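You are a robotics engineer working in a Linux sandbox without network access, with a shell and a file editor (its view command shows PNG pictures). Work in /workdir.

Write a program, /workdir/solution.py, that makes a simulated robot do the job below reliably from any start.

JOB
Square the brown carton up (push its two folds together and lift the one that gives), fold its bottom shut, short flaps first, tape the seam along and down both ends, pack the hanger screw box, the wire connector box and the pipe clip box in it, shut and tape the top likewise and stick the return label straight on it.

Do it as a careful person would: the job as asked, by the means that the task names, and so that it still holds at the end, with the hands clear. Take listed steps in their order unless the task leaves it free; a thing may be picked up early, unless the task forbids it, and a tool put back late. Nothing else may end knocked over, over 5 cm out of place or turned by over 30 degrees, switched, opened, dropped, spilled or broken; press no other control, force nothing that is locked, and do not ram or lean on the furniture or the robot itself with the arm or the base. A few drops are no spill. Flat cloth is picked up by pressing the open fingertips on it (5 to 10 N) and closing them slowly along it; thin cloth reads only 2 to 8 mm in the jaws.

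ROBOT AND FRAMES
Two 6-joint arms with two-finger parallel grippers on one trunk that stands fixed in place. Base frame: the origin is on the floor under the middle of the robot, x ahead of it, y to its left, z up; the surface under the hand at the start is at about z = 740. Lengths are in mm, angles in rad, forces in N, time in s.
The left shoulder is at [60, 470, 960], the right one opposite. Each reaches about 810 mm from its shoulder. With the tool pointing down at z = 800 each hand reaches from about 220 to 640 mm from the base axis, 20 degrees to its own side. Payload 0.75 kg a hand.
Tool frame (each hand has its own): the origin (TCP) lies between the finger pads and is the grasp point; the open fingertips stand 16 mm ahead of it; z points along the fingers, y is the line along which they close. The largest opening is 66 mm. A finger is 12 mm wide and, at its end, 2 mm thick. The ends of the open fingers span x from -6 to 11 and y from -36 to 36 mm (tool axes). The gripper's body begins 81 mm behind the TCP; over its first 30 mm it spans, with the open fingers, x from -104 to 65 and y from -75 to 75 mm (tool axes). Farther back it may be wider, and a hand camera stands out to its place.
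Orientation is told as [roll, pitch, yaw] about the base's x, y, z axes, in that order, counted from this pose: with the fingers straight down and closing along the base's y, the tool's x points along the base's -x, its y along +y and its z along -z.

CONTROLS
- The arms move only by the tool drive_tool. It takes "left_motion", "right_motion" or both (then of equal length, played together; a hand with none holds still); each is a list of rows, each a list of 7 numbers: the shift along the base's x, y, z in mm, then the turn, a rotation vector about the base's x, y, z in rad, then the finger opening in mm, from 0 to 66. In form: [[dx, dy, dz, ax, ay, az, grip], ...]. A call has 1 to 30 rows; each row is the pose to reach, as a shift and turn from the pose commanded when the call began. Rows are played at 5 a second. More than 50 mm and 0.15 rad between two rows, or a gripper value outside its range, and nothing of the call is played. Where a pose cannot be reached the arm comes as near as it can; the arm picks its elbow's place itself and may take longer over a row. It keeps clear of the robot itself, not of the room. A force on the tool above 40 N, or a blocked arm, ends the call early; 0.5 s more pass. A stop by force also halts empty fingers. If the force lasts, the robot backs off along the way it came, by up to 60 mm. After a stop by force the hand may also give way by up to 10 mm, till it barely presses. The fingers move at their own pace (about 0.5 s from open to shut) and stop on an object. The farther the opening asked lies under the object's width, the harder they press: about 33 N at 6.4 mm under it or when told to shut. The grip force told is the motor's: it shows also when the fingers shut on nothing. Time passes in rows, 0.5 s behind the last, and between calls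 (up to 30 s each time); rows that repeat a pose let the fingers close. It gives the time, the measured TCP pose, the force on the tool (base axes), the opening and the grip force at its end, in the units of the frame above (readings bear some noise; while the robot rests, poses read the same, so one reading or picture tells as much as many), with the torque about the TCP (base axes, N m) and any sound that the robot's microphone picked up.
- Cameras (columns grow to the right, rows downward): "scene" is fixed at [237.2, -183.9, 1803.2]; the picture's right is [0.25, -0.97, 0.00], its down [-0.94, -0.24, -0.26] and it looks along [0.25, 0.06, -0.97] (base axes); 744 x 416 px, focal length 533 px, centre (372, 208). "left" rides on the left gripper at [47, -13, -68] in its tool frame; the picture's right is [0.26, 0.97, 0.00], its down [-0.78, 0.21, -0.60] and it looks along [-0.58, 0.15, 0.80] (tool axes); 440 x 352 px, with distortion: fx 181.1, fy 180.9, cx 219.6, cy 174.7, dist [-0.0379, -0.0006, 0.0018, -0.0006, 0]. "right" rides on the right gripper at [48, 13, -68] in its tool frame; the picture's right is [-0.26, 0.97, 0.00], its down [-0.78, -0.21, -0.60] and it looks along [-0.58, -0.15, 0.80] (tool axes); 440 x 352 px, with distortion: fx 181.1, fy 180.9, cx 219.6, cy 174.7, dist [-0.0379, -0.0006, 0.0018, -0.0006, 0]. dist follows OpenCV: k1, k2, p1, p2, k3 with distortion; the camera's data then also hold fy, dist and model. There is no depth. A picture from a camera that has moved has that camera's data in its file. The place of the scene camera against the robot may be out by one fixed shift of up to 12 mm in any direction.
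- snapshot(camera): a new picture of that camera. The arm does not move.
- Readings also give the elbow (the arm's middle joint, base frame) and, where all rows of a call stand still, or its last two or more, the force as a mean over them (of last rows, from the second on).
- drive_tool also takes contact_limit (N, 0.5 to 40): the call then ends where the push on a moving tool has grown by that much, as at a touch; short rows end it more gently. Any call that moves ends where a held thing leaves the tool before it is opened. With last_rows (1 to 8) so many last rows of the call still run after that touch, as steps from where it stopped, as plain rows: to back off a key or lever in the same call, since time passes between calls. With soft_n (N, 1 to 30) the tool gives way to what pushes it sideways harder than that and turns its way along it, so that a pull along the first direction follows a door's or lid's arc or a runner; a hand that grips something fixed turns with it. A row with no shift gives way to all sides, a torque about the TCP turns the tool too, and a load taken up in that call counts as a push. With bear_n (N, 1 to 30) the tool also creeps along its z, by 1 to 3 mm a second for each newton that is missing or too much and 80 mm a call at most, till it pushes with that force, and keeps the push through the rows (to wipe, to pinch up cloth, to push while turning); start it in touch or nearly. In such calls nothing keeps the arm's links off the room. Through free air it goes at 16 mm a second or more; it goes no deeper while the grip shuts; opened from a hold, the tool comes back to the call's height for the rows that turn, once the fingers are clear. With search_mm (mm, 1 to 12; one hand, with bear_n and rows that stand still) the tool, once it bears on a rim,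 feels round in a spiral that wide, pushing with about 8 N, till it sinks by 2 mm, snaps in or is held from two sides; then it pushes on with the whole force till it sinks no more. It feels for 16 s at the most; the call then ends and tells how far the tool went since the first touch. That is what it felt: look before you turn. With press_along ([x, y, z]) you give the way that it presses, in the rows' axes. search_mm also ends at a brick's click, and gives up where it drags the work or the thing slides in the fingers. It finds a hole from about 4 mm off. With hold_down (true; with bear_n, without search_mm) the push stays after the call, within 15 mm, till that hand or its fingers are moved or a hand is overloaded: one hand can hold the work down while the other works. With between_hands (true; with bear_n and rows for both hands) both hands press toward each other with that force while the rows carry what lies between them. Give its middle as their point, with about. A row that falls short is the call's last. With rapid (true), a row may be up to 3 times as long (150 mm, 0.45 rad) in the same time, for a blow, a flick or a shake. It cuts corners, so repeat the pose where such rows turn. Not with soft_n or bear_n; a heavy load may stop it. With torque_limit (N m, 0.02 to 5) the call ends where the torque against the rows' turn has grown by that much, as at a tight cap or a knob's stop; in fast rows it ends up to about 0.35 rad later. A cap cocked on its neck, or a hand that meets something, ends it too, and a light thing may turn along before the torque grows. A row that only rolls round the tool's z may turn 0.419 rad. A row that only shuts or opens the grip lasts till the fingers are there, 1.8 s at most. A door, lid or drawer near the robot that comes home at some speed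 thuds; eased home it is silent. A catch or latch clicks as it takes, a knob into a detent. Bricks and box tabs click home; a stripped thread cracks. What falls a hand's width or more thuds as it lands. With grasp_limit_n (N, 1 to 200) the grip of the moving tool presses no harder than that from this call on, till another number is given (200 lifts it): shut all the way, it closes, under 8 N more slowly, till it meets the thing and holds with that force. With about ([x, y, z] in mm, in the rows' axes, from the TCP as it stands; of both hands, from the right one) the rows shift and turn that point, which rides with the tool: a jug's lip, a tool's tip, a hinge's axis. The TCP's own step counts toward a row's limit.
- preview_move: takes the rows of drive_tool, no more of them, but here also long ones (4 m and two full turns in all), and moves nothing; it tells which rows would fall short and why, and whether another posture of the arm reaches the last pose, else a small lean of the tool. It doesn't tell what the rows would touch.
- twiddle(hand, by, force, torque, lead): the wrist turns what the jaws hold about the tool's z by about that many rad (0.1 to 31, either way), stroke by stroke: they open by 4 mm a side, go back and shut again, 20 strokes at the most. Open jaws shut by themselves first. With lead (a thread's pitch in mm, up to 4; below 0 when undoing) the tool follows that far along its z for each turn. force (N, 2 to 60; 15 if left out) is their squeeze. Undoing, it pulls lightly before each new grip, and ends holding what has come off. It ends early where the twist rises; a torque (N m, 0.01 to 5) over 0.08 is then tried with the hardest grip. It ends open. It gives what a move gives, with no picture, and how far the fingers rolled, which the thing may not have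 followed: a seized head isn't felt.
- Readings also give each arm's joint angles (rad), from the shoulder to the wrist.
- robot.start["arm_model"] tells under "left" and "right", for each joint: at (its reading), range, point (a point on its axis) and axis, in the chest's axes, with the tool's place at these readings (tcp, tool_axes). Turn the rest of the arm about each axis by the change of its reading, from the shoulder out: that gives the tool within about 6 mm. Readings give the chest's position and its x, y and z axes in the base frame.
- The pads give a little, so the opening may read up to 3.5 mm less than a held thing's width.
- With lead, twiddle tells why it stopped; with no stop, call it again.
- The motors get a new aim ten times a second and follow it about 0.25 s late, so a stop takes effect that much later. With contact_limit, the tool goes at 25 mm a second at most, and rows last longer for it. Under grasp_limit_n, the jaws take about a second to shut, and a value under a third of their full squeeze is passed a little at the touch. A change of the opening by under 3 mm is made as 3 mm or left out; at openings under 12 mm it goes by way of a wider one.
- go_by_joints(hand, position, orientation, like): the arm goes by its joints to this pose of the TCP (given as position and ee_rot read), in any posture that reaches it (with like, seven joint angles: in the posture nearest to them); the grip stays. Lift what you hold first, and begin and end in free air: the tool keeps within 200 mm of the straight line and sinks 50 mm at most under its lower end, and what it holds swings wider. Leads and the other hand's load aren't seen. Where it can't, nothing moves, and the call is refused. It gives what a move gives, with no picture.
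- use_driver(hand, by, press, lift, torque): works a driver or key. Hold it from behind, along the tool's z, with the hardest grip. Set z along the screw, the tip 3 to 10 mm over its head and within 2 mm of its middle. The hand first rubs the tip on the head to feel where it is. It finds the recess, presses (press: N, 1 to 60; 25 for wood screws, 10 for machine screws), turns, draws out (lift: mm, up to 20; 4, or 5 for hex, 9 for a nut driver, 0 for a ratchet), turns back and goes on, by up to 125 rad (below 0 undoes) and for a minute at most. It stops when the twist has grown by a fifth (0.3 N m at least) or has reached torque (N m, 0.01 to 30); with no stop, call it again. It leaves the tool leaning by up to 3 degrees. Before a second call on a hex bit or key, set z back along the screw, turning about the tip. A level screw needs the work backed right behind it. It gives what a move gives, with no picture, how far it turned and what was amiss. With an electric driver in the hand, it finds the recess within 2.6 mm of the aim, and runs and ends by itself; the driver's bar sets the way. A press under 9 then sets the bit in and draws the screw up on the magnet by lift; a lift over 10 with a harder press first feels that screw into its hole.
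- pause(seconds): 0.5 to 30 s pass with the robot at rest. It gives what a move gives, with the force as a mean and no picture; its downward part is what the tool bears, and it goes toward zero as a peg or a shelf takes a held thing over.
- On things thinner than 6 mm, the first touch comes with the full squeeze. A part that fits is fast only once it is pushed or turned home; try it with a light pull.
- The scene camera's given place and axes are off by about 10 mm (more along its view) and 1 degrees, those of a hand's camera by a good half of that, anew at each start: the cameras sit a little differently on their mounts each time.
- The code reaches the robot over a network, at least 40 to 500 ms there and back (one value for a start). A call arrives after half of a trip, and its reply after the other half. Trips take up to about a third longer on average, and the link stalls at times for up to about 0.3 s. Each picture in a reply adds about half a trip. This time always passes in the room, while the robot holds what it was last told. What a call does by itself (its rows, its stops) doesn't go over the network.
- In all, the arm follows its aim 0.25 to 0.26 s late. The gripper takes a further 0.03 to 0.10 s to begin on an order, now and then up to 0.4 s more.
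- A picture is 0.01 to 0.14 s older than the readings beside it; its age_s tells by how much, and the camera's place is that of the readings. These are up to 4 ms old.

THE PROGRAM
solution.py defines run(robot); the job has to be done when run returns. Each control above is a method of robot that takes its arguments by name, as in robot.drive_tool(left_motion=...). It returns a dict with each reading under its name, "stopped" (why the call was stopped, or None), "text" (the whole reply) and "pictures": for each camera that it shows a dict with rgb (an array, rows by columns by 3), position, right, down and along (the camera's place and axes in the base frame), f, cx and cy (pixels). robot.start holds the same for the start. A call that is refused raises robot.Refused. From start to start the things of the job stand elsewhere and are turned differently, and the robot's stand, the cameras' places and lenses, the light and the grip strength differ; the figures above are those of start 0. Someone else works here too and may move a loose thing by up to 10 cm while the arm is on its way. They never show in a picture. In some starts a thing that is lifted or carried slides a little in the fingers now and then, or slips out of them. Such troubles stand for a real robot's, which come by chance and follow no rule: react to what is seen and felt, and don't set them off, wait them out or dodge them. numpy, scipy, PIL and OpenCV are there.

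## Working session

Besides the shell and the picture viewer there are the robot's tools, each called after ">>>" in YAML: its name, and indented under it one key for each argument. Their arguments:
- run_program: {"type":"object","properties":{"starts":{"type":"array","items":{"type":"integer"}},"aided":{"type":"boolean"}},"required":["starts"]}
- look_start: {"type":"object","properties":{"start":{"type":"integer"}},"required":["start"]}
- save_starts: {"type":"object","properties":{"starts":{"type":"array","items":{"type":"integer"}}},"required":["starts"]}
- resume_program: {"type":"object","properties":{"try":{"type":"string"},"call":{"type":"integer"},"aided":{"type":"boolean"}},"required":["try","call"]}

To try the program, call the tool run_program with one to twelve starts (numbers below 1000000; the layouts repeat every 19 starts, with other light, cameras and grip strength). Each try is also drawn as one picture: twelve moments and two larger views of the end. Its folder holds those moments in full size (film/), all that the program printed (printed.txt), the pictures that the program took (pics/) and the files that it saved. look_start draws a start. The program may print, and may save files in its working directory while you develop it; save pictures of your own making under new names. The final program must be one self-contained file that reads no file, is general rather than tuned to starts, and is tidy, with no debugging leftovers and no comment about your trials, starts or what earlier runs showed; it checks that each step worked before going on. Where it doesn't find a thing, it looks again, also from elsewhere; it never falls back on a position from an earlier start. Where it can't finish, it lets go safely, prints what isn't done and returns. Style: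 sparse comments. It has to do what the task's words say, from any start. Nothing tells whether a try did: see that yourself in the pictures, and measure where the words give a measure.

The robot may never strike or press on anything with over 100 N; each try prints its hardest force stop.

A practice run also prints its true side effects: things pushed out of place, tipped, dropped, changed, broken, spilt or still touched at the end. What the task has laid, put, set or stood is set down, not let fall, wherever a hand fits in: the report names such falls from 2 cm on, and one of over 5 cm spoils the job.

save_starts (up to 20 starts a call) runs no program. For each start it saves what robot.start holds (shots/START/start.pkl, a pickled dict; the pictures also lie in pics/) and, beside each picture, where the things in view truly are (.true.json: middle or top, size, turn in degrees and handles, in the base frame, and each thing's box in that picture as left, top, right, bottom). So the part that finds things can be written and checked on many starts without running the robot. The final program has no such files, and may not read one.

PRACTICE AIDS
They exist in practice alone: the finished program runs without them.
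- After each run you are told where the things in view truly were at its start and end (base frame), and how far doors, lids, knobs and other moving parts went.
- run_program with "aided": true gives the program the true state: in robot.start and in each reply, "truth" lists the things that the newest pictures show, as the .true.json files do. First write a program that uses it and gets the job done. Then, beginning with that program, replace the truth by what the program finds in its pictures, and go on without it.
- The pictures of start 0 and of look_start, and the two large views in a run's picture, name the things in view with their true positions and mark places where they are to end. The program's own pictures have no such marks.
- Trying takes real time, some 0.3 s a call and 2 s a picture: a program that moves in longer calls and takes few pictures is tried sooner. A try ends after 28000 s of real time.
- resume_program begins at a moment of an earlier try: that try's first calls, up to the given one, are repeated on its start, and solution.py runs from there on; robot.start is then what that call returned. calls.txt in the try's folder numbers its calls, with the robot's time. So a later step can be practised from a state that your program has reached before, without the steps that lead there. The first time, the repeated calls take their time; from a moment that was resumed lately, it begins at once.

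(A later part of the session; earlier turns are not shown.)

```bash
cd /workdir && sed -n 1,560p src/d_steps.py
```

```text
# ---------------------------------------------------------------- the job

LEAN, LEVER = {'left': 11, 'right': 25}, {'left': 199, 'right': 241}
GRIP_DEPTH = 6
PACKING = {'wire connector box': dict(e=-55, slide=25, on=0, tilt=13, ahead=-22),
           'pipe clip box': dict(e=8, slide=34, on=0, tilt=8, ahead=0),
           'hanger screw box': dict(e=-45, slide=0, on=40, tilt=13, ahead=-13)}


class Job(Eyes):
    def __init__(self, robot):
        super().__init__(robot)
        self.load, self.gun_place, self.gun_lost = {}, None, False
        self.label_hold, self.label_laid = None, False
        self.tolerated = self.tapings = self.attempt = 0
        self.flaps_taped = False

    def withdraw(self, **ways):
        """Take hands off the work and out of the picture."""
        self.sync(*ways)
        self.go({h: within_reach(h, self.cmd[h][0] + by, self.cmd[h][1]) for h, by in ways.items()}, step=25)
        self.home(*ways)

    def persist(self, step, *args):
        """Every step begins with a look, so after a mishap the hands let go and it is done again."""
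        for self.attempt in range(8):
            try:
                if self.attempt:
                    self.release()
                step(*args)
                return True
            except Exception as trouble:
                print(f'Trouble: {trouble}.')
                log('' if isinstance(trouble, Failed) else __import__('traceback').format_exc()[-700:])
        return False

    def give_up(self):
        """Let go of everything; what cannot be put back in its place is set down where it is."""
        if not self.persist(self.release):
            for hand in self.load:
                self.press(hand, 8, tries=8)
                self.grip(hand, 66)
                self.shift(hand, 100 * Z)

    def holds(self, hand):
        return self.jaws[hand] == 0 and self.opening(hand) > 12

    def check_load(self):
        for hand, thing in self.load.items():
            if not self.holds(hand):
                raise Failed(f'the {thing} slipped from the fingers')

    def release(self):
        """Take the hands off the work, and set down what they carry."""
        self.sync(*HANDS)
        self.load = {h: thing for h, thing in self.load.items() if self.holds(h)}
        empty = [h for h in HANDS if h not in self.load]
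        for h in empty:
            if self.jaws[h] + 1.5 < self.opening(h):
                self.grip(h, min(66, self.opening(h) + 25))
        for h in self.load:
            self.lift(h, max(130, ON_BOTTOM + 230 - self.pose(h)[0][2]))
        if empty:
            self.withdraw(**{h: max(0, 1010 - self.tip(h)[2]) * Z - 25 * level(self.pose(h)[1][:, 2], 0) for h in empty})
        for h, thing in list(self.load.items()):
            if thing in BOXES:
                self.put_box(h, thing, self.free_spot(thing, lambda box: self.parking(box) + norm(box.c - SHOULDER[h]) * (h == 'right')))
            else:
                self.put_gun_back()
            self.home(h)

    def obstacles(self, *but):
        return [self.feeder, *gun_parts(self.gun)] + [box for name, box in self.boxes.items() if name not in but]

    # ---- boxes

    def box_grasp(self, hand, name, packing=False, box=None):
        """The most upright reachable grasp across a box that keeps clear of the other things, or the one for packing."""
        box, others, best = box or self.boxes[name], self.obstacles(name), None
        tilts, leans, ahead = (0, 10, -10, 20, -20, 30, -30, 38, -38), (0, 6, -6, 12, -12), 0
        if packing:
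            tilts, leans, ahead = [PACKING[name]['tilt']], [0], PACKING[name]['ahead']
        if packing or self.carton.c[2] == ON_BOTTOM:
            k = self.places['top']
            others.append(Thing(k.at(0, 15), k.az, (LENGTH + 8 + packing, WIDTH + 38 + packing, 190)))
        for half, tilt, lean in itertools.product((0, 180), tilts, leans):
            p = level(box.c + ahead * heading(box.az + half), TABLE + box.size[2] - GRIP_DEPTH)
            R = aim(box.az + half, tilt) @ turn(X, lean)
            if reaches(hand, p, R) and reaches(hand, p + 70 * Z, R):
                gap = hand_gap(p, R, others)
                cost = (abs(tilt) + 3 * abs(lean) + 4 * abs(joints(hand, p, R)[5]) + 8 * max(0, 4 - gap)
                        + max(0, stretch(hand, p, R) - 560))
                if (best is None or cost < best[0]) and gap > (0 if packing else -2):
                    best = cost, (p, R)

    def pick_box(self, hand, name, packing=0):
        """Lift a box; gives the height of the tool over its underside, or None if this hand cannot take it."""
        for _ in range(5):
            self.jaws[hand] = 66
            grasp = self.box_grasp(hand, name, packing)
            if grasp is None:
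                return None
            p, R = grasp
            self.travel({hand: [within_reach(hand, p + 170 * Z, R, 575), (p - 72 * R[:, 2], R)]})
            if not self.see_box(hand, name):
                continue
            grasp = self.box_grasp(hand, name, packing)
            if grasp is None or norm(grasp[0] - p) > 25 or norm(rotvec(grasp[1] @ R.T)) > .5:
                self.shift(hand, 100 * Z)
                continue
            p, R = grasp
            self.go({hand: (p + 28 * Z + self.cmd[hand][0] - self.pose(hand)[0], R)}, step=20)
            self.settle({hand: (p + 28 * Z, R)}, 1.5)
            if self.shift(hand, -28 * Z, step=10, contact_limit=18):
                self.settle({hand: (p, R)}, 4, 1)
                self.grip(hand, 0, 20, 5)
                height = self.pose(hand)[0][2] - TABLE
                if self.opening(hand) > BOXES[name][1] - 9 and self.lift(hand, 80) and self.holds(hand):
                    self.load[hand] = name
                    return height
                if self.holds(hand):
                    self.go({hand: (p, R)}, step=10)
                self.grip(hand, 66)
            self.lift(hand, 100)

    def put_box(self, hand, name, place):
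        size = BOXES[name]
        R = self.cmd[hand][1]
        turns = [turn(Z, wrap(place.az - self.boxes[name].az + half)) @ R for half in (0, 180)]
        p = level(place.c, TABLE + size[2] - GRIP_DEPTH)
        R = min(turns, key=lambda R: 9 * (not reaches(hand, p, R)) + abs(joints(hand, p, R)[5]) + max(0, stretch(hand, p, R) - 555) / 10)
        height = TABLE + 190 if self.carton.c[2] < ON_BOTTOM else ON_BOTTOM + 230
        self.travel({hand: [within_reach(hand, level(self.cmd[hand][0], height), self.cmd[hand][1], 525),
                            within_reach(hand, level(p, height - 6), R, 570)]})
        self.go({hand: [within_reach(hand, p + up * Z, R, 590) for up in (90, 20)]}, step=25)
        self.settle({hand: (p + 14 * Z, R)}, 4, 1)
        self.shift(hand, (p[2] - 2 - self.pose(hand)[0][2]) * Z, step=7)
        self.check_load()
        self.grip(hand, 66)
        del self.load[hand]
        self.shift(hand, 60 * Z)
        self.lift(hand, 60)
        self.boxes[name] = Thing(level(place.c, TABLE), place.az, size)

    def free_spot(self, name, cost, awkward=lambda box: 0):
        """The cheapest place for a box with room for the fingers round it."""
        edge, left_edge = self.edges
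        spots = [Thing((x, y, TABLE), az, BOXES[name]) for x in np.arange(max(edge, 230) + 40, 640, 15)
                 for y in np.arange(left_edge - 42, -150, -15) for az in (0, 90)]
        best = None
        for score, box in sorted(((cost(box), box) for box in spots), key=lambda pair: pair[0]):
            if best and score > best[0]:
                break
            rim = box.outline()
            if rim[:, 0].min() > edge + 12 and rim[:, 1].max() < left_edge - 12:
                fingers = np.array([box.at(e, f) for e in (-25, 25) for f in (-48, 48)])
                score += 4 * max(0, 20 - min(t.distance(np.r_[rim, fingers]).min() for t in self.obstacles(name))) ** 2
                if best is None or score < best[0]:
                    score += awkward(box)
                if best is None or score < best[0]:
                    best = score, box
        return best[1]

    def work_gap(self, box):
        points = outlines([box])
        return min(zone_gaps(k.c[None], k.az, STAGES[stage]['free'], points)[0] for stage, k in self.places.items())

    def parking(self, box):
        lane = zone_gaps(self.places['top'].c[None], self.places['top'].az, [(0, 330, -70, 70, 0)], outlines([box]))[0]
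        far = max(0, norm(box.c[:2] - SHOULDER['left'][:2]) - 550)
        return max(0, 45 - self.work_gap(box)) ** 2 + .3 * norm(box.c[:2] - (470, 330)) + .2 * box.az + np.clip(20 - lane, 0, 60) + 2 * far

    def footprint(self):
        k = self.carton
        return Thing(k.at(-83), k.az, (408, 274, 9)) if k.c[2] < ON_BOTTOM else Thing(k.c, k.az, (LENGTH + 8, WIDTH + 8, 190))

    def shove(self, name):
        """Drag a hemmed-in box by its top to where the fingers fit round it."""
        box, others = self.boxes[name], self.obstacles(name) + [self.footprint()]
        least = min(8, min(t.distance(box.outline()).min() for t in others) - 1)
        ways = sorted(itertools.product(range(30, 160, 20), range(0, 360, 15)), key=lambda way: way[0] * (1 + abs(sin(way[1]))))
        for (distance, az), hand in itertools.product(ways, HANDS):
            way = distance * heading(box.az + az)
            places = [Thing(box.c + t * way, box.az, box.size) for t in (.3, .6, .8, 1)]
            rim = np.concatenate([place.outline() for place in places])
            if min(t.distance(rim).min() for t in others) < least or not self.on_table(places[-1].c - (60, -70, 0)):
                continue
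            poses = [tip_at(box.at(z=box.size[2]), aim(box.az + side, tilt)) for tilt in (0, 15, 30, -15) for side in (90, -90)]
            poses = [(p, R) for p, R in poses if all(reaches(hand, q, R, 580) and hand_gap(q, R, others) > 3 for q in (p, p + way))]
            if poses and all(self.box_grasp(hand, name, box=place) for place in places[2:]):
                break
        else:
            raise Failed(f'the {name} is hemmed in')
        p, R = poses[0]
        self.jaws[hand] = 44
        self.travel({hand: (p + 130 * Z, R)})
        self.land(hand, p + 12 * Z, R)
        self.press(hand, 4)
        for _ in range(2):
            self.shift(hand, level(p + way - self.pose(hand)[0], 0), step=12, bear_n=6, press_along=[0, 0, -1])
        self.withdraw(**{hand: 110 * Z})
        self.see_boxes(name)

    def park(self, name):
        """Stand a box where the left hand can pack it from, to the left of all work on the carton."""
        def handover(box):
            return max(norm(box.c[:2] - SHOULDER[h][:2]) for h in HANDS) + .2 * (90 - box.az) + 9 * max(0, gap - carton.distance(box.outline()).min())

        def awkward(box):
            grasp = self.box_grasp('left', name, 50, box)
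            return .5 * max(0, stretch('left', *grasp) - 560) ** 2 if grasp else 600

        carton = self.footprint()
        gap = 20 + carton.size[2] / 2.5
        if not any(self.box_grasp(h, name) for h in HANDS):
            self.shove(name)
        if not self.pick_box('left', name):
            self.home('left')
            if not self.pick_box('right', name):
                raise Failed(f'the {name} could not be picked up')
            self.put_box('right', name, self.free_spot(name, handover))
            self.home('right')
            if not self.pick_box('left', name):
                raise Failed(f'the {name} could not be picked up')
        self.put_box('left', name, self.free_spot(name, self.parking, awkward))

    def make_room(self):
        """Where the tape gun cramps the flat carton, it is slid aside until it is needed."""
        aside = Thing(self.gun.c - 90 * Y, self.gun.az, GUN)
        now, then = (plan_place(STAGES['square'], [self.feeder, *gun_parts(gun)], self.edges, self.carton)[0] for gun in (self.gun, aside))
        log('room', now, then)
        if now > then + 350 and not self.gun_place:
            self.gun_place = self.gun
            self.slide_gun(aside)
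            self.home('right')

    def clear_table(self):
        self.survey()
        self.make_room()
        self.places = {stage: plan_place(STAGES[stage], self.obstacles(*BOXES), self.edges, self.carton)[1] for stage in STAGES}
        for name in sorted(BOXES, key=lambda name: -self.boxes[name].c[1]):
            if self.work_gap(self.boxes[name]) < 30 or not self.box_grasp('left', name, 40):
                self.park(name)
        self.home('left')

    # ---- squaring

    def drag_flat(self, k, goal, e):
        """Slide the flat carton with the right fingertips at e along it."""
        az = azimuth((k.at(e) + goal.at(e)) / 2 - SHOULDER['right']) + (k.az - goal.az) / 2
        p, R = tip_at(level(k.at(e, 5), TABLE + 8 + WIDTH * sin(self.wall_angle)), aim(az, 12))
        self.jaws['right'] = 66
        self.travel({'right': [(p + 130 * Z, R), (p + 15 * Z, R)]})
        self.expect_lying(k, 25)
        self.press('right', 5)
        for _ in range(3):
            k, tip, (p, R) = self.carton, self.tip('right'), self.cmd['right']
            way, swing = level(goal.at(*k.local(tip)) - tip, 0), goal.az - k.az
            if norm(way) < 6 and abs(swing) < 3:
                break
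            bend = X * way[0] if way[0] < 0 else Y * way[1]
            self.go({'right': [within_reach('right', p + bend, turn(Z, swing / 2) @ R), within_reach('right', p + way, turn(Z, swing) @ R)]},
                    step=18, swing=.06, bear_n=10, press_along=[0, 0, -1])
            self.carton = Thing(level(goal.c + self.tip('right') - tip - way, k.c[2]), goal.az)
            self.see_lying(False)
        log('DRAG', e, I(goal.c), goal.az)
        self.withdraw(right=120 * Z)

    def better_place(self, k, gain):
        """Where the flat carton is easier to open by that much, and the spot to drag it by; drawn aside by one end, it turns about the other."""
        scene = STAGES['square'], self.obstacles(), self.edges, k

        def cost(place):
            return place_costs(*scene, level(place.c, 0)[None], place.az)[0]

        def room(place):
            return zone_gaps(place.c[None], place.az, [(-287, 121, -137, 137, 0)], outlines(self.obstacles()))[0]

        least, goal = plan_place(*scene, turns=k.az + vec(-4, 0, 4))
        plans = [(cost(k), None), (1.2 * least + gain, (goal, -10))]
        least, goal = plan_place(*scene)
        for e, pivot in (95, -196), (-196, 95):
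            place = Thing(k.at(pivot) - pivot * heading(goal.az), goal.az)
            if room(place) > min(8, room(k)) and max(self.edges[0] + 40, ROBOT_FRONT + 130) < place.at(e)[0] < FAR_LIMIT - 130:
                plans.append((1.3 * least + 2 * gain + cost(place) / 1e4, (place, e)))
        log('flat', [round(c) for c, _ in plans])
        return min(plans, key=lambda plan: plan[0])[1]

    def stops(self, k):
        """Poses of the left fingertips against the left fold, and higher up, where the wall can lean over them."""
< truncated lines 292-294 >
...                  for up, tilt in ((0, 45), (45, 66), (150, 45))]

        def awkward(way):
            rolls = [joints('left', *pose)[5] for pose in poses(*way)]
            cost = abs(way[0]) + 200 * (np.ptp(rolls) > 3.2) + 200 * max(0, max(np.abs(rolls)) - 2.6)
            return cost + sum(max(0, 25 - hand_gap(*pose, self.obstacles() + [PLATFORM])) + max(0, stretch('left', *pose) - 570)
                              + 200 * (not reaches('left', *pose, 606)) for pose in poses(*way))

        return poses(*min(itertools.product((0, 12, 24, -12), (-90, 90)), key=awkward))[:2]

    def expect_lying(self, k, tolerance):
        if norm(self.see_lying(False).c - k.c) > tolerance:
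            raise Failed('the carton was moved')

    def lift_fold(self, k, angle, stop, force):
        """Push the folds together and lift the right one until the walls stand upright."""
        flat = angle < 20
        self.jaws.update(left=0, right=66)
        hinge = level(k.at(-LENGTH / 2 + 15 * (not flat)), TABLE + 4)
        goals = {'left': stop,
                 'right': tip_at(level(k.at(-LENGTH / 2 - WIDTH - 22), TABLE), aim(k.az, 42)) if flat
                 else self.on_wall(hinge - 15 * k.e, angle, WIDTH + 15)}
        self.travel({h: [(p + 150 * Z, R), (p + 30 * Z, R)] for h, (p, R) in goals.items()})
        self.settle({h: (p + 15 * Z, R) for h, (p, R) in goals.items()}, 4)
        self.expect_lying(k, 12)
        self.press('left', 6)
        if flat:
            self.press('right', 3)
            start = self.pose('right')
            self.shift('right', 60 * k.e + 5 * Z, step=6, bear_n=1, press_along=[0, 0, -1])
            self.press('right', force, k.e, tries=7)
            for _ in range(3):
                self.shift('right', 20 * Z, step=10, bear_n=force, press_along=list(k.e))
            tip = self.tip('right')
            angle = np.degrees(np.arcsin(np.clip((tip[2] - TABLE - 4) / (WIDTH + 6), 0, 1)))
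            hinge = level(tip + (WIDTH + 6) * cos(angle) * k.e, TABLE + 4)
        else:
            start = self.pose('right')
            self.press('right', 5, cos(angle) * k.e - sin(angle) * Z)
        for a in np.linspace(angle, 92, 6)[1:]:
            radius = norm(k.local(self.tip('right'))[::2] - k.local(hinge)[::2])
            if not 135 < radius < 192:
                self.go({'right': start}, step=12)
                raise Failed('the fold did not give')
            self.go({'right': self.on_wall(hinge, a, np.clip(radius, 155, 180))}, step=12, bear_n=7,
                    press_along=list(cos(a) * k.e - sin(a) * Z))

    def on_wall(self, hinge, angle, radius):
        k = self.carton
        return tip_at(hinge + radius * (sin(angle) * Z - cos(angle) * k.e), aim(k.az, np.interp(angle, (20, 90), (42, 20))))

    def overbend(self, R):
        """Lean the walls far past upright, as the creases spring back: the right fingertips push on until they slide onto the top."""
        k, lag = self.carton, level(self.cmd['left'][0] - self.pose('left')[0], 0)
        self.wall_angle = 90
        self.go({'left': tip_at(self.tip('left') + lag + 52 * Z, R)}, step=10)
        for gap, height in (222, 166), (194, 159), (160, 159):
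            ahead = (self.tip('left') - self.tip('right')) @ k.e - gap
            self.shift('right', np.clip(ahead, 0, 45) * k.e + (TABLE + height - self.tip('right')[2]) * Z, step=7)
            log('    ', k.local(self.tip('right')), k.local(self.tip('left')))
        self.press('right', 8, tries=1, hold_down=True)
        self.withdraw(left=100 * k.e + 110 * Z)
        self.sync('right')
        last = 180 - np.degrees(np.arcsin(np.clip((self.tip('right')[2] - TABLE - 8) / WIDTH, .7, 1)))
        for a, force in ((last + 134) / 2, 13), (134, 10), (118, 3), (102, 1):
            way = (WIDTH + 5) * ((sin(a) - sin(last)) * Z - (cos(a) - cos(last)) * k.e)
            self.shift('right', way * (1 if a > last else (.5, .5, 1)), step=10, bear_n=force, press_along=[0, 0, -1])
            log('    ', last, a, k.local(self.tip('right')))
            if a == 134:
                self.press('right', 12, tries=1)
                self.wait(1)
            last = a
        self.withdraw(right=100 * Z - 25 * k.e)

    def square(self):
        force = 11
        for attempt in range(8):
            k = self.see_lying()
            if self.wall_angle > 74:
                return
            move = attempt < 5 and self.better_place(k, 80 * (1 + attempt) if self.wall_angle < 20 else 2000)
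            if move:
                self.drag_flat(k, *move)
            else:
                low, high = self.stops(k)
                self.lift_fold(k, self.wall_angle, low, force)
                self.overbend(high[1])
                force = min(force + 4, 20)
        raise Failed('the carton would not square up')

    # ---- carrying

    def lifting_spot(self, k):
        """Stretched out, the left arm cannot lift the lying carton: the place to slide it to first."""
        centres = np.array([k.c + d * heading(a) for d in range(0, 140, 10) for a in range(60, 150, 10)])
        zones, points = [(-126, 126, -122, 180, 0), (0, 330, -85, 105, 45)], outlines(self.obstacles())
        gap = np.min([zone_gaps(k.c + t * (centres - k.c), k.az, zones, points) for t in (.5, 1)], 0)
        reach = np.linalg.norm((centres + LENGTH / 2 * k.e - SHOULDER['left'])[:, :2], axis=1)
        cost = (np.maximum(0, reach - 640) + 4 * np.maximum(0, 22 - gap) + .1 * np.linalg.norm(centres - k.c, axis=1)
                + 2 * np.maximum(0, max(ROBOT_FRONT + 110, self.edges[0] + 13) - centres[:, 0]))
        log('lifting', I(k.c), I(centres[cost.argmin()]), reach[cost.argmin()], gap[cost.argmin()])
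        return centres[cost.argmin()]

    def carry(self, hold, goal, roll, place):
        """Take the carton between the fingertips at hold, roll it about its length and stand it at place."""
        top = max(hold.c[2], goal.c[2]) + 95
        spot = self.lifting_spot(hold) if roll == 90 else hold.c
        # Squeezing, the arms give way forward; and the carton comes down well clear of what stands behind its place.
        goal = Thing(goal.c - (11 if roll < 180 else 17) * X, goal.az)
        clear = goal.c - np.clip(45 - zone_gaps(place.c[None], place.az, [FOOT], outlines([self.feeder]))[0], 0, 32) * X
        middle = level((spot + clear) / 2 - 8 * X, top)
        over = [(level(spot, top), hold.az, 0)]
        over += [(middle, (hold.az + goal.az) / 2, t) for t in np.linspace(0, 1, 2 + int(roll // 45))]
        down = [(c, goal.az, 1) for c in (level(clear, top), clear + 34 * Z, goal.c + 24 * Z, goal.c + 18 * Z)]

        def grasp(h, style, c, az, t, gap=0):
            twist, steep = style
            tilt = np.interp(c[2] if roll else hold.c[2], (811, 823, 845), (72, 76, 90))
            if steep:
                tilt = min(tilt, np.interp(c[2] if roll else 0, (top - 70, top), (58, 90)))
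            R = aim(az + 90 + 90 * SIDE[h], tilt, twist - SIDE[h] * roll * t)
            return tip_at(c + SIDE[h] * (LENGTH / 2 + CARD + gap) * heading(az), R)

        def strain(h, style):
            ends = [[(k.c + up * Z, k.az, t, gap) for up, gap in ((150, 60), (30, 60), (0, 30), (0, 0))] for t, k in enumerate((hold, goal))]
            poses = [grasp(h, style, *s) for s in ends[0] + over * (roll > 0) + ends[1][::-1]]
            q = np.array([joints(h, *pose)[5] for pose in poses])
            gap = min(hand_gap(*pose, self.obstacles() + [TOP]) for pose in poses)
            wrist = abs(q).max() + 40 * max(0, abs(q).max() - 2.75) + 4 * abs(np.diff(q)).max() + (not roll) * style[0] / 70
            return wrist + .1 * max(0, 35 - gap) + .4 * max(0, 20 - gap) + 3 * style[1]

        def span():
            return norm(self.tip('left') - self.tip('right'))

        def squeeze(ways, force=10, **options):
            done = self.go(ways, bear_n=force * (1 if self.boxes else 1.5), between_hands=True, **options)
            if span() < LENGTH - 25:
                raise Failed('the carton slipped from the hands')
            return done

        def follow(stations, step):
            for _ in range(3):
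                ways = {h: [grasp(h, base[h], *station) for station in stations] for h in HANDS}
                if squeeze(ways, step=step):
                    return
                stations = stations[np.argmin([row_count(self.cmd['left'], pose, 5, .03) for pose in ways['left']]):]

        # Until it is taped the carton shears between two points, so open fingers lie along its walls; they also steer it best.
        loose = roll < 180
        twists = [a for a in range(0, 360, 15) if not loose or abs(sin(a - roll)) < .55] if roll else [0, 180]
        base = {h: min(itertools.product(twists, (False, roll != 90)), key=lambda style: strain(h, style)) for h in HANDS}
        log('base', base)
        self.jaws.update(left=60 * loose, right=60 * loose)
        first = {h: grasp(h, base[h], hold.c - 5 * Z * (not loose), hold.az, 0, 24 + 6 * loose) for h in HANDS}
        self.travel({h: [grasp(h, base[h], hold.c + 150 * Z, hold.az, 0, 60), grasp(h, base[h], hold.c + 30 * Z, hold.az, 0, 35)]
                     for h in HANDS})
        self.go(first, step=15)
        self.settle(first, 5)
        self.go({h: (self.cmd[h][0] - SIDE[h] * 20 * hold.e, self.cmd[h][1]) for h in HANDS}, step=6)
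        for _ in range(4):
            before = span()
            squeeze(dict(self.cmd), rest=7)
            if before - span() < 2:
                break
        log('span', span(), [hold.local(self.tip(h)) for h in HANDS])
        for h in HANDS:
            self.cmd[h] = grasp(h, base[h], hold.c, hold.az, 0)[0], self.cmd[h][1]
        if roll:
            follow([(spot + 10 * Z, hold.az, 0), (spot + 25 * Z, hold.az, 0)], 6)
            # A stretched arm trails as it rises, which would shear the open carton.
            for height in np.linspace(spot[2] + 45, top, 3) if loose else ():
                squeeze({h: (self.cmd[h][0] + np.clip(height + 5 * SIDE[h] - self.tip(h)[2], 0, 55) * Z, self.cmd[h][1]) for h in HANDS}, step=9)
            follow(over[loose:], 9)
            self.flaps = dict.fromkeys(FLAPS, 0)
        self.carton = place
        follow(down if roll else [(goal.c + 8 * Z, goal.az, 1)], 10)
        along = -np.mean([goal.local(self.tip(h))[0] for h in HANDS])
        drop = np.mean([self.tip(h)[2] for h in HANDS]) - goal.c[2] + 6
        squeeze({h: [(self.cmd[h][0] + along * goal.e - t * drop * Z, self.cmd[h][1]) for t in (.3, 1)] for h in HANDS}, 8, step=6)
        for _ in range(2):
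            k = self.see_standing(hidden=True)
            if norm(k.c - place.c) < 10 and abs(k.az - place.az) < 4 or max(abs(k.local(self.tip(h))[1]) for h in HANDS) > 40:
                break
            squeeze({h: (self.cmd[h][0] + place.at(SIDE[h] * LENGTH / 2) - k.at(SIDE[h] * LENGTH / 2), self.cmd[h][1])
                     for h in HANDS}, 8, step=5)
        squeeze(dict(self.cmd), 3, rest=3)
        # The lag of each arm is let out first, or the hand that leaves last would push the carton on.
        rest = {h: (level(self.pose(h)[0], self.cmd[h][0][2]), self.cmd[h][1]) for h in HANDS}
        self.go({h: [(p, R), (p + SIDE[h] * 50 * goal.e, R)] for h, (p, R) in rest.items()}, step=10)
        self.withdraw(**{h: SIDE[h] * 20 * goal.e + 160 * Z for h in HANDS})

    def place_for(self, height):
        place = plan_place(STAGES['bottom' if height == ON_FLAPS else 'top'], self.obstacles(), self.edges, self.carton)[1]
        return Thing(level(place.c, height), place.az)

    def stand_up(self):
        if self.carton.c[2] != ON_FLAPS:
            self.square()
            k, place = self.carton, self.place_for(ON_FLAPS)
            self.carry(Thing(k.at(-103 / np.tan(np.radians(self.wall_angle)), -17, 103), k.az), Thing(place.at(0, 18, 17), place.az), 90, place)
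        self.see_standing()

    def turn_over(self):
        if self.carton.c[2] != ON_BOTTOM:
            k, place = self.see_standing(), self.place_for(ON_BOTTOM)
            self.carry(Thing(k.at(z=-18), k.az), Thing(place.at(z=18), place.az), 180, place)
        self.see_standing()

    def slide(self, place):
        k, up = self.carton, 30 if self.carton.c[2] == ON_BOTTOM else 17
        place = Thing(level(place.c, k.c[2]), place.az)
        self.carry(Thing(k.at(z=up), k.az), Thing(place.at(z=up), place.az), 0, place)
        log('SLIDE from', I(k.c), round(k.az), 'to', I(place.c), place.az)
        return self.see_standing()

    def line_up(self, *free):
        """Look at the standing carton and slide it back if it has left its place."""
        def excess(k):
            scene = STAGES['bottom' if k.c[2] == ON_FLAPS else 'top'], self.obstacles(), self.edges, k
            return place_costs(*scene, level(k.c, 0)[None], k.az)[0] - plan_place(*scene)[0] + (k.az - place.az) ** 2

        k = self.see_standing(*free)
        place = self.place_for(k.c[2])
        log('excess', excess(k), I(place.c), place.az)
        if excess(k) > self.tolerated + 250:
            k = self.slide(place)
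            self.tolerated = min(excess(k), 300)
        return k

    # ---- flaps

    def fold_short(self):
        """Fold both short flaps far in, as they spring back; one that lands on the boxes stays under the right hand."""
        k, angles = self.carton, dict(self.flaps)
        packed = k.c[2] == ON_BOTTOM
        self.jaws.update(left=56, right=26 if packed else 56)

        def at(h, a):
            a = max(a, angles[h] - 25)
            if packed and h == 'right':
                return tip_at(flap_point(k, h, 56, min(a, 96), 42, 4), aim(k.az, 48))
            R = aim(k.az + 90 + 90 * SIDE[h], np.interp(a, (85, 160), (27, -3)), 180)
            return tip_at(flap_point(k, h, np.interp(a, (60, 135), (62, 48)), a, 8 * packed, 4), R)

        first = {h: at(h, -90) for h in HANDS}
        self.travel({h: (level(p + SIDE[h] * 45 * k.e, k.c[2] + 165), R) for h, (p, R) in first.items()})
        self.go(first)
        self.settle(first, 3)
        stations = [a for a in (-8, 0, 8, 16, 26, 38, 52, 68, 84, 102, 120, 138, 155, 168) if a > min(angles[h] for h in HANDS) - 20]
        self.track({h: [at(h, a) for a in stations] for h in HANDS}, step=6)
        if packed:
            self.sync('right')
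            self.press('right', 18, hold_down=True)
        self.wait(1)
        done = HANDS[:1] if packed else HANDS
        self.go({h: [at(h, 130), at(h, 95), at(h, 70)] for h in done}, step=14)
        self.withdraw(**{h: 70 * Z + SIDE[h] * 50 * k.e for h in done})
        self.flaps.update(left=95, right=95)
        self.see_standing(*done)
        if packed and self.tip('right')[2] > k.c[2] + 70:
            self.flaps['right'] = 55
        if min(self.flaps[h] for h in HANDS) < 82:
            raise Failed('a short flap stands up')

    def pinch_flap(self, flap):
        """Anchor the carton by a standing flap."""
        self.jaws['right'] = 66
```

```bash
cd /workdir && sed -n 560,850p src/d_steps.py
```

```text
        self.jaws['right'] = 66
        p, R = tip_at(flap_point(self.carton, flap, 62, self.flaps[flap], 10, 0), aim(self.carton.az, 28))
        self.travel({'right': (p + 70 * Z, R)})
        self.land('right', p, R)
        self.grip('right', 0)
        if p[0] > self.edges[0]:
            self.press('right', 8, tries=1, hold_down=True)

    def swing_flap(self, flap, along=68):
        """Push a long flap round its crease with the left fingertips and hold it down."""
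        k, start = self.carton, self.flaps[flap]
        inward = k.f if flap == 'front' else -k.f
        R = aim(k.az + (180 if flap == 'front' else 192), 45)
        hinge = flap_point(k, flap, 0, 0, along, 0)

        def at(a):
            return hinge + np.interp(a, (10, 45, 90), (68, 61, 52)) * (sin(a) * inward + cos(a) * Z)

        self.jaws['left'] = 0
        p = tip_at(at(start - 25) if start > 0 else hinge + (FLAP * sin(start) - 29) * inward + 62 * cos(start) * Z, R)[0]
        self.travel({'left': within_reach('left', level(p, hinge[2] + 135), R)})
        self.land('left', p, R)
        for a in [a for a in (-15, 0, 14, 28, 42, 56, 70) if a > start - 10]:
            lead = (self.cmd['left'][0] - self.pose('left')[0]) @ inward
            if lead > 48:
                raise Failed(f'the {flap} flap is stuck')
            slack = max(0, lead - np.interp(a, (42, 70), (45, 12)))
            self.shift('left', at(a) - self.tip('left') - slack * inward, step=6)
            log('    ', a, (self.tip('left') - hinge) @ np.stack([inward, Z], 1), lead)
        self.shift('left', at(86) + (68 - along) * k.e - self.tip('left'), step=8)
        self.press('left', 13, hold_down=True)
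        log('    flap down', self.tip('left')[2] - hinge[2])
        if not -15 < self.tip('left')[2] - hinge[2] < 22:
            raise Failed(f'the {flap} flap would not go down')
        self.flaps[flap] = 90

    def hold_flap(self, flap):
        """The stiffer right arm holds the carton by a folded long flap."""
        k = self.carton
        self.jaws['right'] = 36
        p, R = tip_at(k.at(8, 46 if flap == 'back' else -46, 56), aim(k.az, 26, 0 if flap == 'back' else 180))
        self.travel({'right': within_reach('right', p + (115 if flap == 'back' else 80) * Z, R)})
        self.land('right', p + 12 * Z, R)
        self.press('right', 14, hold_down=True)

    def straddle(self, side):
        """Spread the left fingers over the seam, which frees the right hand; too low, a finger would catch in it."""
        k, low = self.carton, self.tip('left')[2]
        self.sync('left')
        for rise in 16, 7, 7, 7, 7:
            if self.tip('left')[2] < low + 7:
                self.shift('left', rise * Z)
        self.jaws['left'] = 66
        self.shift('left', level(k.at(68, 8 * side) - self.tip('left'), 0), step=15, rest=3)
        for _ in range(3):
            across = k.local(self.tip('left'))[1]
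            if abs(across) > 5:
                self.shift('left', -across * k.f, step=10)
        log('    straddle', self.tip('left')[2] - low)
        self.press('left', 10, hold_down=True)
        self.withdraw(right=100 * Z - 60 * k.e)
        if abs(self.see_standing('front', 'back', hidden=True).local(self.tip('left'))[1]) > 24:
            raise Failed('the fingers are beside the seam')

    def shut(self):
        """Fold all flaps, the short ones first; the left hand ends across the seam."""
        k = self.carton
        packed = k.c[2] == ON_BOTTOM
        first, last = ('front', 'back') if packed else ('back', 'front')
        if self.flaps[first] < 40:
            if packed or min(self.flaps[h] for h in HANDS) < 88:
                self.fold_short()
                self.mark('long')
            if not packed:
                self.pinch_flap(last)
            self.swing_flap(first, -15 if packed else 68)
            self.sync('right')
            self.grip('right', 26 if packed else 66)
            self.shift('right', 65 * Z, step=20)
            self.glance()
            self.hold_flap(first)
            self.sync('left')
            self.shift('left', 130 * Z + 20 * k.e)
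        else:
            self.hold_flap(first)
        self.swing_flap(last)
        self.straddle(-1 if packed else 1)
        if min(self.flaps.values()) < 76 and self.attempt < 3:
            raise Failed('a long flap stands up')
        self.flaps.update(front=90, back=90)

    def seal(self):
        """Shut the upper flaps and tape them, or do what is missing of that."""
        if self.carton.c[2] == ON_BOTTOM and self.flaps['front'] < 40:
            self.flaps['right'] = min(self.flaps['right'], 55)
        self.line_up(*(() if self.flaps_taped else FLAPS[2:] if min(self.flaps[h] for h in HANDS) > 82 else HANDS))
        bare = HANDS
        if min(self.flaps.values()) < 76 and not self.flaps_taped:
            self.shut()
        else:
            bare = self.bare_halves()
            if 'right' in bare:
                self.hold_carton('left')
        if bare:
            self.mark('tape')
            self.tape(bare)
            self.mark('check')
            self.tapings += 1
            if self.bare_halves():
                if self.tapings < 4:
                    raise Failed('some of the seam is bare')
                print('Some of the seam may still be bare.')
        self.tapings, self.flaps_taped = 0, False

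    # ---- packing

    def spread_flap(self):
        """Bend the far flap outward, so that it lets the hand in."""
        k = self.line_up('back')
        if self.flaps['back'] < -12:
            return
        self.jaws['left'] = 0
        self.pinch_flap('front')

        def at(a):
            return tip_at(flap_point(k, 'back', 54, a, 55, -5), aim(k.az + 180 + np.interp(a, (-60, 0), (22, 5)), 35))

        p, R = at(25)
        self.travel({'left': [(p + 80 * Z + 60 * k.e, R), (p + 60 * Z, R)]})
        self.land('left', p, R)
        self.track({'left': [at(a) for a in (5, -12, -28, -42, -52, -60)]}, step=7)
        self.wait(1)
        self.go({'left': [at(-35), (at(-35)[0] + 110 * Z + 60 * k.e, at(-35)[1])]}, step=20)
        self.sync('right')
        self.grip('right', 66)
        self.shift('right', 80 * Z, step=20)
        self.home()
        self.flaps['back'] = -18
        self.see_standing('back')
        if self.flaps['back'] > -8:
            raise Failed('the far flap sprang back')

    def pack_box(self, name):
        plan = PACKING[name]
        self.places['top'] = self.line_up()
        height = self.pick_box('left', name, 10)
        if not height and Thing(self.carton.c, self.carton.az, (LENGTH, WIDTH, WALL)).distance(self.boxes[name].c) == 0:
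            print(f'The {name} has slipped into the carton.')
            del self.boxes[name]
            return self.home('left')
        if not height:
            self.park(name)
            height = self.pick_box('left', name, 10)
        if not height:
            raise Failed(f'the {name} is awkward to take')
        self.lift('left', ON_BOTTOM + 230 - self.cmd['left'][0][2])
        self.check_load()
        k = self.see_standing(hidden=True)
        R = aim(k.az + 180, plan['tilt'])
        floor = TABLE + 2 * CARD + plan['on'] + height

        def at(e, f, z):
            return within_reach('left', level(k.at(e - plan['ahead'], f), z), R)

        e, top = plan['e'] + plan['slide'], ON_BOTTOM + 200
        self.travel({'left': [at(e / 2 + 110, 18, top + 30), at(e / 2, 18, top)]})
        stations = [(e / 2, 18, top - 100), (e / 2, 11, floor + 65), (e, 4, floor + 50), (e, 4, floor + 12)]
        for station in stations + [(plan['e'], 4, floor + 10)] * (plan['slide'] > 0):
            self.shift('left', at(*station)[0] - self.pose('left')[0], step=20)
            self.check_load()
            log('   at', k.local(self.pose('left')[0]), k.local(at(*station)[0]))
        self.shift('left', (floor - 3 - self.pose('left')[0][2]) * Z, step=7)
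        self.check_load()
        log('   set down', self.pose('left')[0][2] - floor)
        if self.pose('left')[0][2] > floor + 30:
            raise Failed(f'the {name} does not go down')
        self.grip('left', 66)
        del self.load['left']
        self.go({'left': [at(e / 2, 10, floor + 75), at(e / 2, 18, top)]}, step=22)
        del self.boxes[name]
        self.home('left')

    # ---- taping

    def hover_over_gun(self):
        """Bring the open fingers over the handle, which the hand's camera finds from close by."""
        for _ in range(3):
            gun = self.gun
            self.jaws['right'] = 56
            self.travel({'right': (gun.at(-100, 17, 160), aim(gun.az, 0))})
            self.gun = find_gun(self.view('right')) or self.see_gun()
            if norm(self.gun.c - gun.c) < 25 and abs(self.gun.az - gun.az) < 15:
                return self.gun
        raise Failed('the tape gun keeps moving')

    def grip_gun(self, along):
        self.land('right', self.gun.at(along, 17, 42), aim(self.gun.az, 0))
        self.grip('right', 0)
        if not self.holds('right'):
            raise Failed('the fingers missed the tape gun')

    def take_gun(self):
        """Lift the gun by its handle and let it swing down under the fingertips."""
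        left = self.gun
        gun = self.hover_over_gun()
        if not self.gun_place or (norm(gun.c - left.c) > 30 and not self.gun_lost):
            self.gun_place = gun
        self.grip_gun(-100)
        self.load['right'], self.gun_lost = 'tape gun', True
        p, R = gun.at(-100, 17, 42), aim(gun.az, 0)
        self.go({'right': [within_reach('right', p + a * gun.e + b * Z, R, 555) for a, b in ((20, 100), (70, 200), (50, 320))]}, step=20)
        self.check_load()
        self.travel({'right': within_reach('right', level(p + 30 * gun.e, TABLE + 360), aim(gun.az, LEAN['right'] + 3), 555)})
        self.let_hang('right', LEVER['right'] - ROLLER_AT[0])

    def let_hang(self, hand, along, *cameras):
        """Ease the grip, so that the gun hangs about plumb, and see how it does."""
        self.check_load()
        self.grip(hand, 0, 10, 8)
        self.grip(hand, 0, 200, 5)
        self.check_load()
        down = self.pose(hand)[1].T @ -Z
        self.held = vec(np.degrees(np.arctan2(down[0], down[2])), along, 0, 10 * SIDE[hand])
        self.see_held_gun(hand, hand, 'scene', *cameras)

    def gun_pose(self, hand, place, slope):
        """Tool pose for a place (along, across, up) of the roller; along and the handle point to the hand's side."""
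        k = self.carton
        lean = np.degrees(np.arctan2(self.nose[0], self.nose[2] - TIP))
        if hand == 'left' and slope > 25:
            lean = min(lean, 18)
        for less in range(0, 40, 2):
            R = turn(k.f, SIDE[hand] * (slope - 90)) @ aim(k.az - 90, lean - less)
            pose = within_reach(hand, k.at(SIDE[hand] * place[0], *place[1:]) - R @ self.nose, R)
            roll, bend = joints(hand, *pose)[3:5] * (-SIDE[hand], 1)
            cramped = slope < 12 and norm((pose[0] - WRIST * R[:, 2] - SHOULDER[hand])[:2]) < 185 and less < 16
            if -1 < roll < 2.7 and (bend > .55 or bend * np.sin(roll) > .2) and not cramped:
                break
        return pose

    def roller(self, hand, pose=None):
        p, R = pose or self.pose(hand)
        return self.carton.local(p + R @ self.nose) * (SIDE[hand], 1, 1)

    def lay_strip(self, hand):
        """From the middle of the seam to the hand's own end and down that wall."""
        k, off = self.carton, np.zeros(3)

        def roll(*stations, step=8):
            self.sounds.clear()
            self.go({hand: [self.gun_pose(hand, off + (along, 0, up), slope) for along, up, slope in stations]}, step=step)
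            self.gst((stations[-1], self.sounds), hand)
            self.check_load()
            return ' '.join(self.sounds)

        def hover(along, up, slope):
            for _ in range(3):
                self.see_held_gun(hand, 'scene')
                miss = (along, 0, up) - self.roller(hand)
                if abs(miss[1]) < 5 and norm(miss) < 10:
                    break
                off[:] = self.roller(hand, self.cmd[hand]) - self.roller(hand)
                roll((along, up, slope), step=14)
            log('off', off, self.nose)

        roll((120, 160, 45), (-12, 150, 18), step=28)
        hover(-12, 100, 18)
        up = next((up for up in range(60, -25, -10) if 'rip' in roll((-12, up, 18))), None)
        if up is None:
            raise Failed('the tape does not take')
        up, deepest = up - 23 - 4 * self.tapings, up - 42
        roll((-12, up, 18))
        for again in True, False:
            heard = ''
            for along, slope in (20, 18), (52, 18), (84, 16), (114, 14):
                up = max(deepest, up - 4 * (along == 84) - 6 * ('rip' not in heard and along > 20))
                heard = roll((along, up, slope), step=10)
                off[1] -= .5 * self.roller(hand)[1]
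                if again and 'snap' in heard and along > 20:
                    # The strip broke off where the roller bore too lightly.
                    up = max(deepest, up - 6)
                    roll((along, up + 55, 18), (0, up + 55, 18), (0, up, 18), step=12)
                    break
            else:
                break
        self.flaps_taped = True
        roll((152, up, 9), step=5)
        self.press(HANDS[hand == 'left'], 24, tries=1, hold_down=True)
        inward, seat = -SIDE[hand] * k.e, self.held[1]
        for force in vec(4, 5.5, 7) + (k.c[2] == ON_BOTTOM) + self.tapings:
            # Off the edge the gun sags and swings in the fingers, and against the wall it swerves away from the robot.
```

```bash
cd /workdir && sed -n 850,1110p src/d_steps.py
```

```text
            # Off the edge the gun sags and swings in the fingers, and against the wall it swerves away from the robot.
            for along in 156, 146:
                self.see_held_gun(hand, 'scene')
                self.gst(((-1,), []), hand)
                off[:] = self.roller(hand, self.cmd[hand]) - self.roller(hand) - (0, 7, 0)
                roll((along, 32, 4))
            self.sounds.clear()
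            self.press(hand, force, inward, tries=1)
            self.gst(((0,), self.sounds), hand)
            for height in 42, 24, 8:
                _, across, up = self.roller(hand)
                self.shift(hand, (height - up) * Z - .6 * across * k.f, step=6, bear_n=force, press_along=list(inward))
                self.gst(((height,), self.sounds), hand)
            if 'rip' in ' '.join(self.sounds).split('snap')[0] and self.roller(hand)[2] < 24:
                break
        self.held[1] = seat
        along, off[1], up = self.roller(hand, self.cmd[hand]) - off * (1, 0, 1)
        roll((along - 6, up + 10, 30), (along - 12, up + 25, 60), step=14)
        roll((190, 70, 65), (245, 140, 70), step=20)

    def pass_gun(self, giver, taker):
        """Hand the hanging gun over above the carton."""
        tips = {h: vec(270, -110, self.carton.c[2] + 105 + LEVER[h]) for h in HANDS}
        R = {'left': aim(-90, 80), 'right': aim(90, LEAN['right'] + 3)}
        back = R[taker][:, 2] * -1
        self.jaws[taker] = 66
        self.travel({giver: tip_at(tips[giver] + 30 * Z, R[giver]),
                     taker: tip_at(tips[taker] + 60 * back + SIDE[taker] * 130 * Y, R[taker])})
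        self.settle({giver: tip_at(tips[giver], R[giver])}, 5)
        self.let_hang(giver, self.held[1], *{'right'} - {giver})
        if giver == 'right':
            self.handle_seat = self.see_handle()
        deeper, checked = 0, taker == 'left'
        for _ in range(4):
            origin, axes = hanging_gun(giver, self.pose(giver), *self.held)
            goal = origin + (ROLLER_AT[0] - LEVER[taker]) * axes[:, 0] - (13 * back if taker == 'left' else 3 * back - (11 + deeper) * Y)
            self.shift(taker, goal + 50 * back - self.tip(taker), step=20)
            self.settle({taker: tip_at(goal + 45 * back, R[taker])}, 2.5)
            self.shift(taker, goal - self.tip(taker), step=10)
            self.settle({taker: tip_at(goal, R[taker])}, 3)
            self.grip(taker, 0)
            self.gpose(taker)
            if 18 < self.opening(taker) < 27:
                short = 0 if checked else self.see_handle() - self.handle_seat
                log('   short', short)
                if short < 6:
                    break
                deeper, checked = min(short, 12), True
            else:
                deeper = 0
            self.grip(taker, 66)
            self.shift(taker, 60 * back, step=20)
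            self.see_held_gun(giver, 'right', 'scene')
        else:
            raise Failed('the tape gun could not be handed over')
        self.grip(giver, 66)
        self.load, self.held[1] = {taker: 'tape gun'}, LEVER[taker] - ROLLER_AT[0]
        self.shift(giver, -50 * R[giver][:, 2] + SIDE[giver] * 90 * Y, step=20)
        self.gpose(taker)
        self.check_load()

    def hold_carton(self, hand):
        k = self.carton
        self.jaws[hand] = 66
        p, R = tip_at(k.at(SIDE[hand] * 85, 0, 56), aim(k.az + 90 + 90 * SIDE[hand], 45))
        self.travel({hand: (p + 80 * Z + SIDE[hand] * 30 * k.e, R)})
        self.land(hand, p + 14 * Z, R)
        self.press(hand, 12, hold_down=True)

    def let_go(self, hand):
        self.sync(hand)
        self.shift(hand, 90 * Z + SIDE[hand] * 90 * self.carton.e)
        self.home(hand)

    def put_gun_back(self):
        """Set the gun's head down, lower its handle toward the robot and push it straight."""
        if 'left' in self.load:
            self.pass_gun('left', 'right')
            self.home('left')
        self.mark('back')
        gun = self.gun = self.gun_place
        self.let_hang('right', self.held[1])
        radius = ROLLER_AT[0] + self.held[1] + 4
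        head = gun.at(145, 17, 29)

        def at(slope, lean):
            return within_reach('right', *tip_at(head + radius * (sin(slope) * Z - cos(slope) * gun.e), aim(gun.az, lean)))

        p, R = at(66, 55)
        self.travel({'right': [(level(p, self.cmd['right'][0][2]), aim(gun.az, 28)), (p + 90 * Z, R)]})
        self.go({'right': (p + 15 * Z, R)}, step=10)
        self.grip('right', 0, 15, 4)
        self.go({'right': [at(52, 35), at(38, 15), at(24, 0), at(10, 0)]}, step=14)
        self.shift('right', at(0, 0)[0] - 3 * Z - self.pose('right')[0], step=6)
        self.grip('right', 56)
        self.load = {}
        self.shift('right', 120 * Z)
        self.slide_gun(gun)
        self.gun_lost = False

    def slide_gun(self, place):
        for again in True, True, False:
            gun = self.hover_over_gun()
            log('   gun off by', gun.c - place.c, gun.az - place.az)
            if not again or (norm(gun.c - place.c) < 22 and abs(gun.az - place.az) < 12):
                break
            self.grip_gun(-55)
            self.go({'right': (place.at(-55, 17, 55), aim(place.az, 0))}, step=10, swing=.06)
            self.settle({'right': (place.at(-55, 17, 44), aim(place.az, 0))}, 4)
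            self.grip('right', 56)
            self.shift('right', 120 * Z)

    def tape(self, bare):
        """Each hand tapes its half of the seam while the other holds the carton; the left one does so already."""
        self.take_gun()
        self.gpose('right')
        if 'right' in bare:
            self.see_standing(hidden=True)
            self.go({'right': self.gun_pose('right', (330, 0, 60), 75)})
            self.mark('strip1')
            self.lay_strip('right')
            self.mark('pass1')
            self.let_go('left')
        if 'left' in bare:
            self.pass_gun('right', 'left')
            self.travel({'left': tip_at(vec(320, 220, self.carton.c[2] + 105 + LEVER['left']), aim(0, LEAN['left'])), 'right': HOME['right']})
            self.let_hang('left', self.held[1])
            self.gpose('left')
            self.mark('strip2')
            self.see_standing(hidden=True)
            self.hold_carton('right')
            self.lay_strip('left')
            self.mark('pass2')
            self.let_go('right')
        else:
            self.home('left')
        self.put_gun_back()
        self.home()

    # ---- the label

    def take_label(self, hand, skew, roll):
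        self.jaws[hand] = 30
        p, R = label_grip(self.label, skew, roll, 40)
        self.travel({hand: [(p + 140 * Z, R), (p + 12 * Z, R)]})
        self.settle({hand: (p, R)}, 2, 3)
        label = find_label(self.view('scene'), self.on_table)
        if not label or norm(label.c - self.label.c) > 12:
            raise Failed('the label was moved')
        p, R = label_grip(label, skew, roll)
        self.shift(hand, p - self.pose(hand)[0], step=8)
        self.settle({hand: (p, R)}, 2.5, 1)
        self.grip(hand, 0)
        p, R = self.cmd[hand]
        self.go({hand: [(p - 30 * label.e + 20 * Z, R), (p - 40 * label.e + 125 * Z, R)]}, step=12)
        self.label_hold = hand, turn(Z, -label.az) @ R

    def lay_label(self, hand, grasp):
        """Lower the label's free end on the carton, where the other hand pins it, and slip the fingers out."""
        k, s, other = self.carton, SIDE[hand], HANDS[hand == 'left']
        az, off = k.az + 90 + 90 * s, np.zeros(3)
        R = turn(Z, az) @ grasp

        def tips(e, up):
            return within_reach(hand, *tip_at(k.at(s * (e + nearer), LABEL_PLACE, TOP_FACE + up) - off, R))

        # The hand's body has to clear the carton's end, and the arm has to reach.
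        clear = round(abs(wrap(azimuth(R[:, 2]) - az)) * .75)
        nearer = next((e for e in range(clear, 45, 5) if stretch(hand, *tip_at(k.at(s * (25 + e), LABEL_PLACE, TOP_FACE + 78), R)) < 594), 45)
        log('nearer', nearer)
        self.travel({hand: tips(25, 100)})
        seen = self.glance(False)
        if norm(seen.c - k.c) > 10 or abs(seen.az - k.az) > 3:
            k, az, R = seen, az + seen.az - k.az, turn(Z, seen.az - k.az) @ R
            self.go({hand: tips(25, 100)})
        self.carton = k
        for _ in range(3):
            self.settle({hand: tips(25, 78)}, 2.5)
            self.lab('hover')
            held = fit_held_label(self.view('scene'), self.tip(hand), az)
            if held is None:
                self.label_hold = None
                raise Failed('the label is not in the fingers')
            off = held[1] * heading(az - 90)
            if abs(held[2]) < 2.5:
                break
            R = turn(Z, -held[2]) @ R
            self.go({hand: (self.cmd[hand][0] + tips(25, 78)[0] - self.pose(hand)[0], turn(Z, -held[2]) @ self.cmd[hand][1])})
        for e, up in (26, 45), (34, 25), (40, 10):
            self.shift(hand, tips(e, up)[0] - self.pose(hand)[0], step=8)
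            self.lab(up)
        self.jaws[other] = 40
        p, Q = tip_at(k.at(k.local(self.tip(hand))[0] - s * 45, LABEL_PLACE, TOP_FACE), aim(k.az + 90 - 90 * s, 35))
        self.travel({other: (p + 90 * Z - s * 40 * k.e, Q)})
        self.land(other, p + 14 * Z, Q)
        self.press(other, 8, hold_down=True)
        self.lab('pressed')
        self.grip(hand, 14)
        self.label_hold, self.label_laid = None, True
        self.shift(hand, -45 * R[:, 2], step=6)
        self.lab('drawn')
        self.shift(hand, 100 * Z + s * 50 * k.e)
        self.sync(other)
        self.shift(other, 90 * Z)
        self.home()

    def dab_label(self, label):
        """Press the label on all over; wiping would drag the carton along."""
        k = self.carton
        hand = 'right' if k.c[1] < 80 else 'left'
        self.jaws[hand] = 50
        R = aim(k.az + 90 + 90 * SIDE[hand], 30)
        spots = [tip_at(k.at(*label.at(SIDE[hand] * e)), R)[0] for e in (44, 22, 0, -22, -44)]
        self.travel({hand: (spots[0] + 70 * Z, R)})
        self.land(hand, spots[0] + 20 * Z, R)
        for p in spots:
            self.shift(hand, level(p - self.pose(hand)[0], 0), step=12)
            self.press(hand, 7, tries=3)
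            self.lab('dab')
            self.sync(hand)
            self.shift(hand, 28 * Z, step=14)
        self.withdraw(**{hand: 80 * Z})

    def stick_label(self):
        k = self.see_standing()
        if not (self.label_hold or self.label_laid and find_stuck_label(self.view('scene'), k)):
            self.see_label()
            self.home()
            _, hand, skew, roll, place = plan_label(self.label, self.obstacles(), self.edges, k)
            log(hand, skew, roll, place.c, place.az)
            # The fingers cannot draw the heavy carton toward the robot, so only a miss to the side is made good.
            for _ in range(2):
                if abs(place.c[1] - k.c[1]) > 20 or place.c[0] > k.c[0] + 20:
                    k = self.slide(place)
            self.mark('take')
            self.take_label(hand, skew, roll)
            self.mark('lay')
            self.see_standing()
        if self.label_hold:
            self.lay_label(*self.label_hold)
        k = self.see_standing()
        label = find_stuck_label(self.view('scene'), k)
        if not label:
            raise Failed('the label is not on the carton')
        self.dab_label(label)
        label = find_stuck_label(self.view('scene'), self.see_standing())
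        if not label:
            raise Failed('the label came off')
        log('label at', label.c, label.az)
        self.lab('end')
        if abs(label.az) > 8:
            print(f'The label is {abs(label.az):.0f} degrees askew.')

    def steps(self):
        return [('clear the table', self.clear_table), ('square the carton up', self.stand_up), ('shut and tape its bottom', self.seal),
                ('turn it over', self.turn_over), ('open its top', self.spread_flap),
                *[(f'pack the {name}', self.pack_box, name) for name in PACKING],
                ('shut and tape its top', self.seal), ('stick the label on', self.stick_label)]
```

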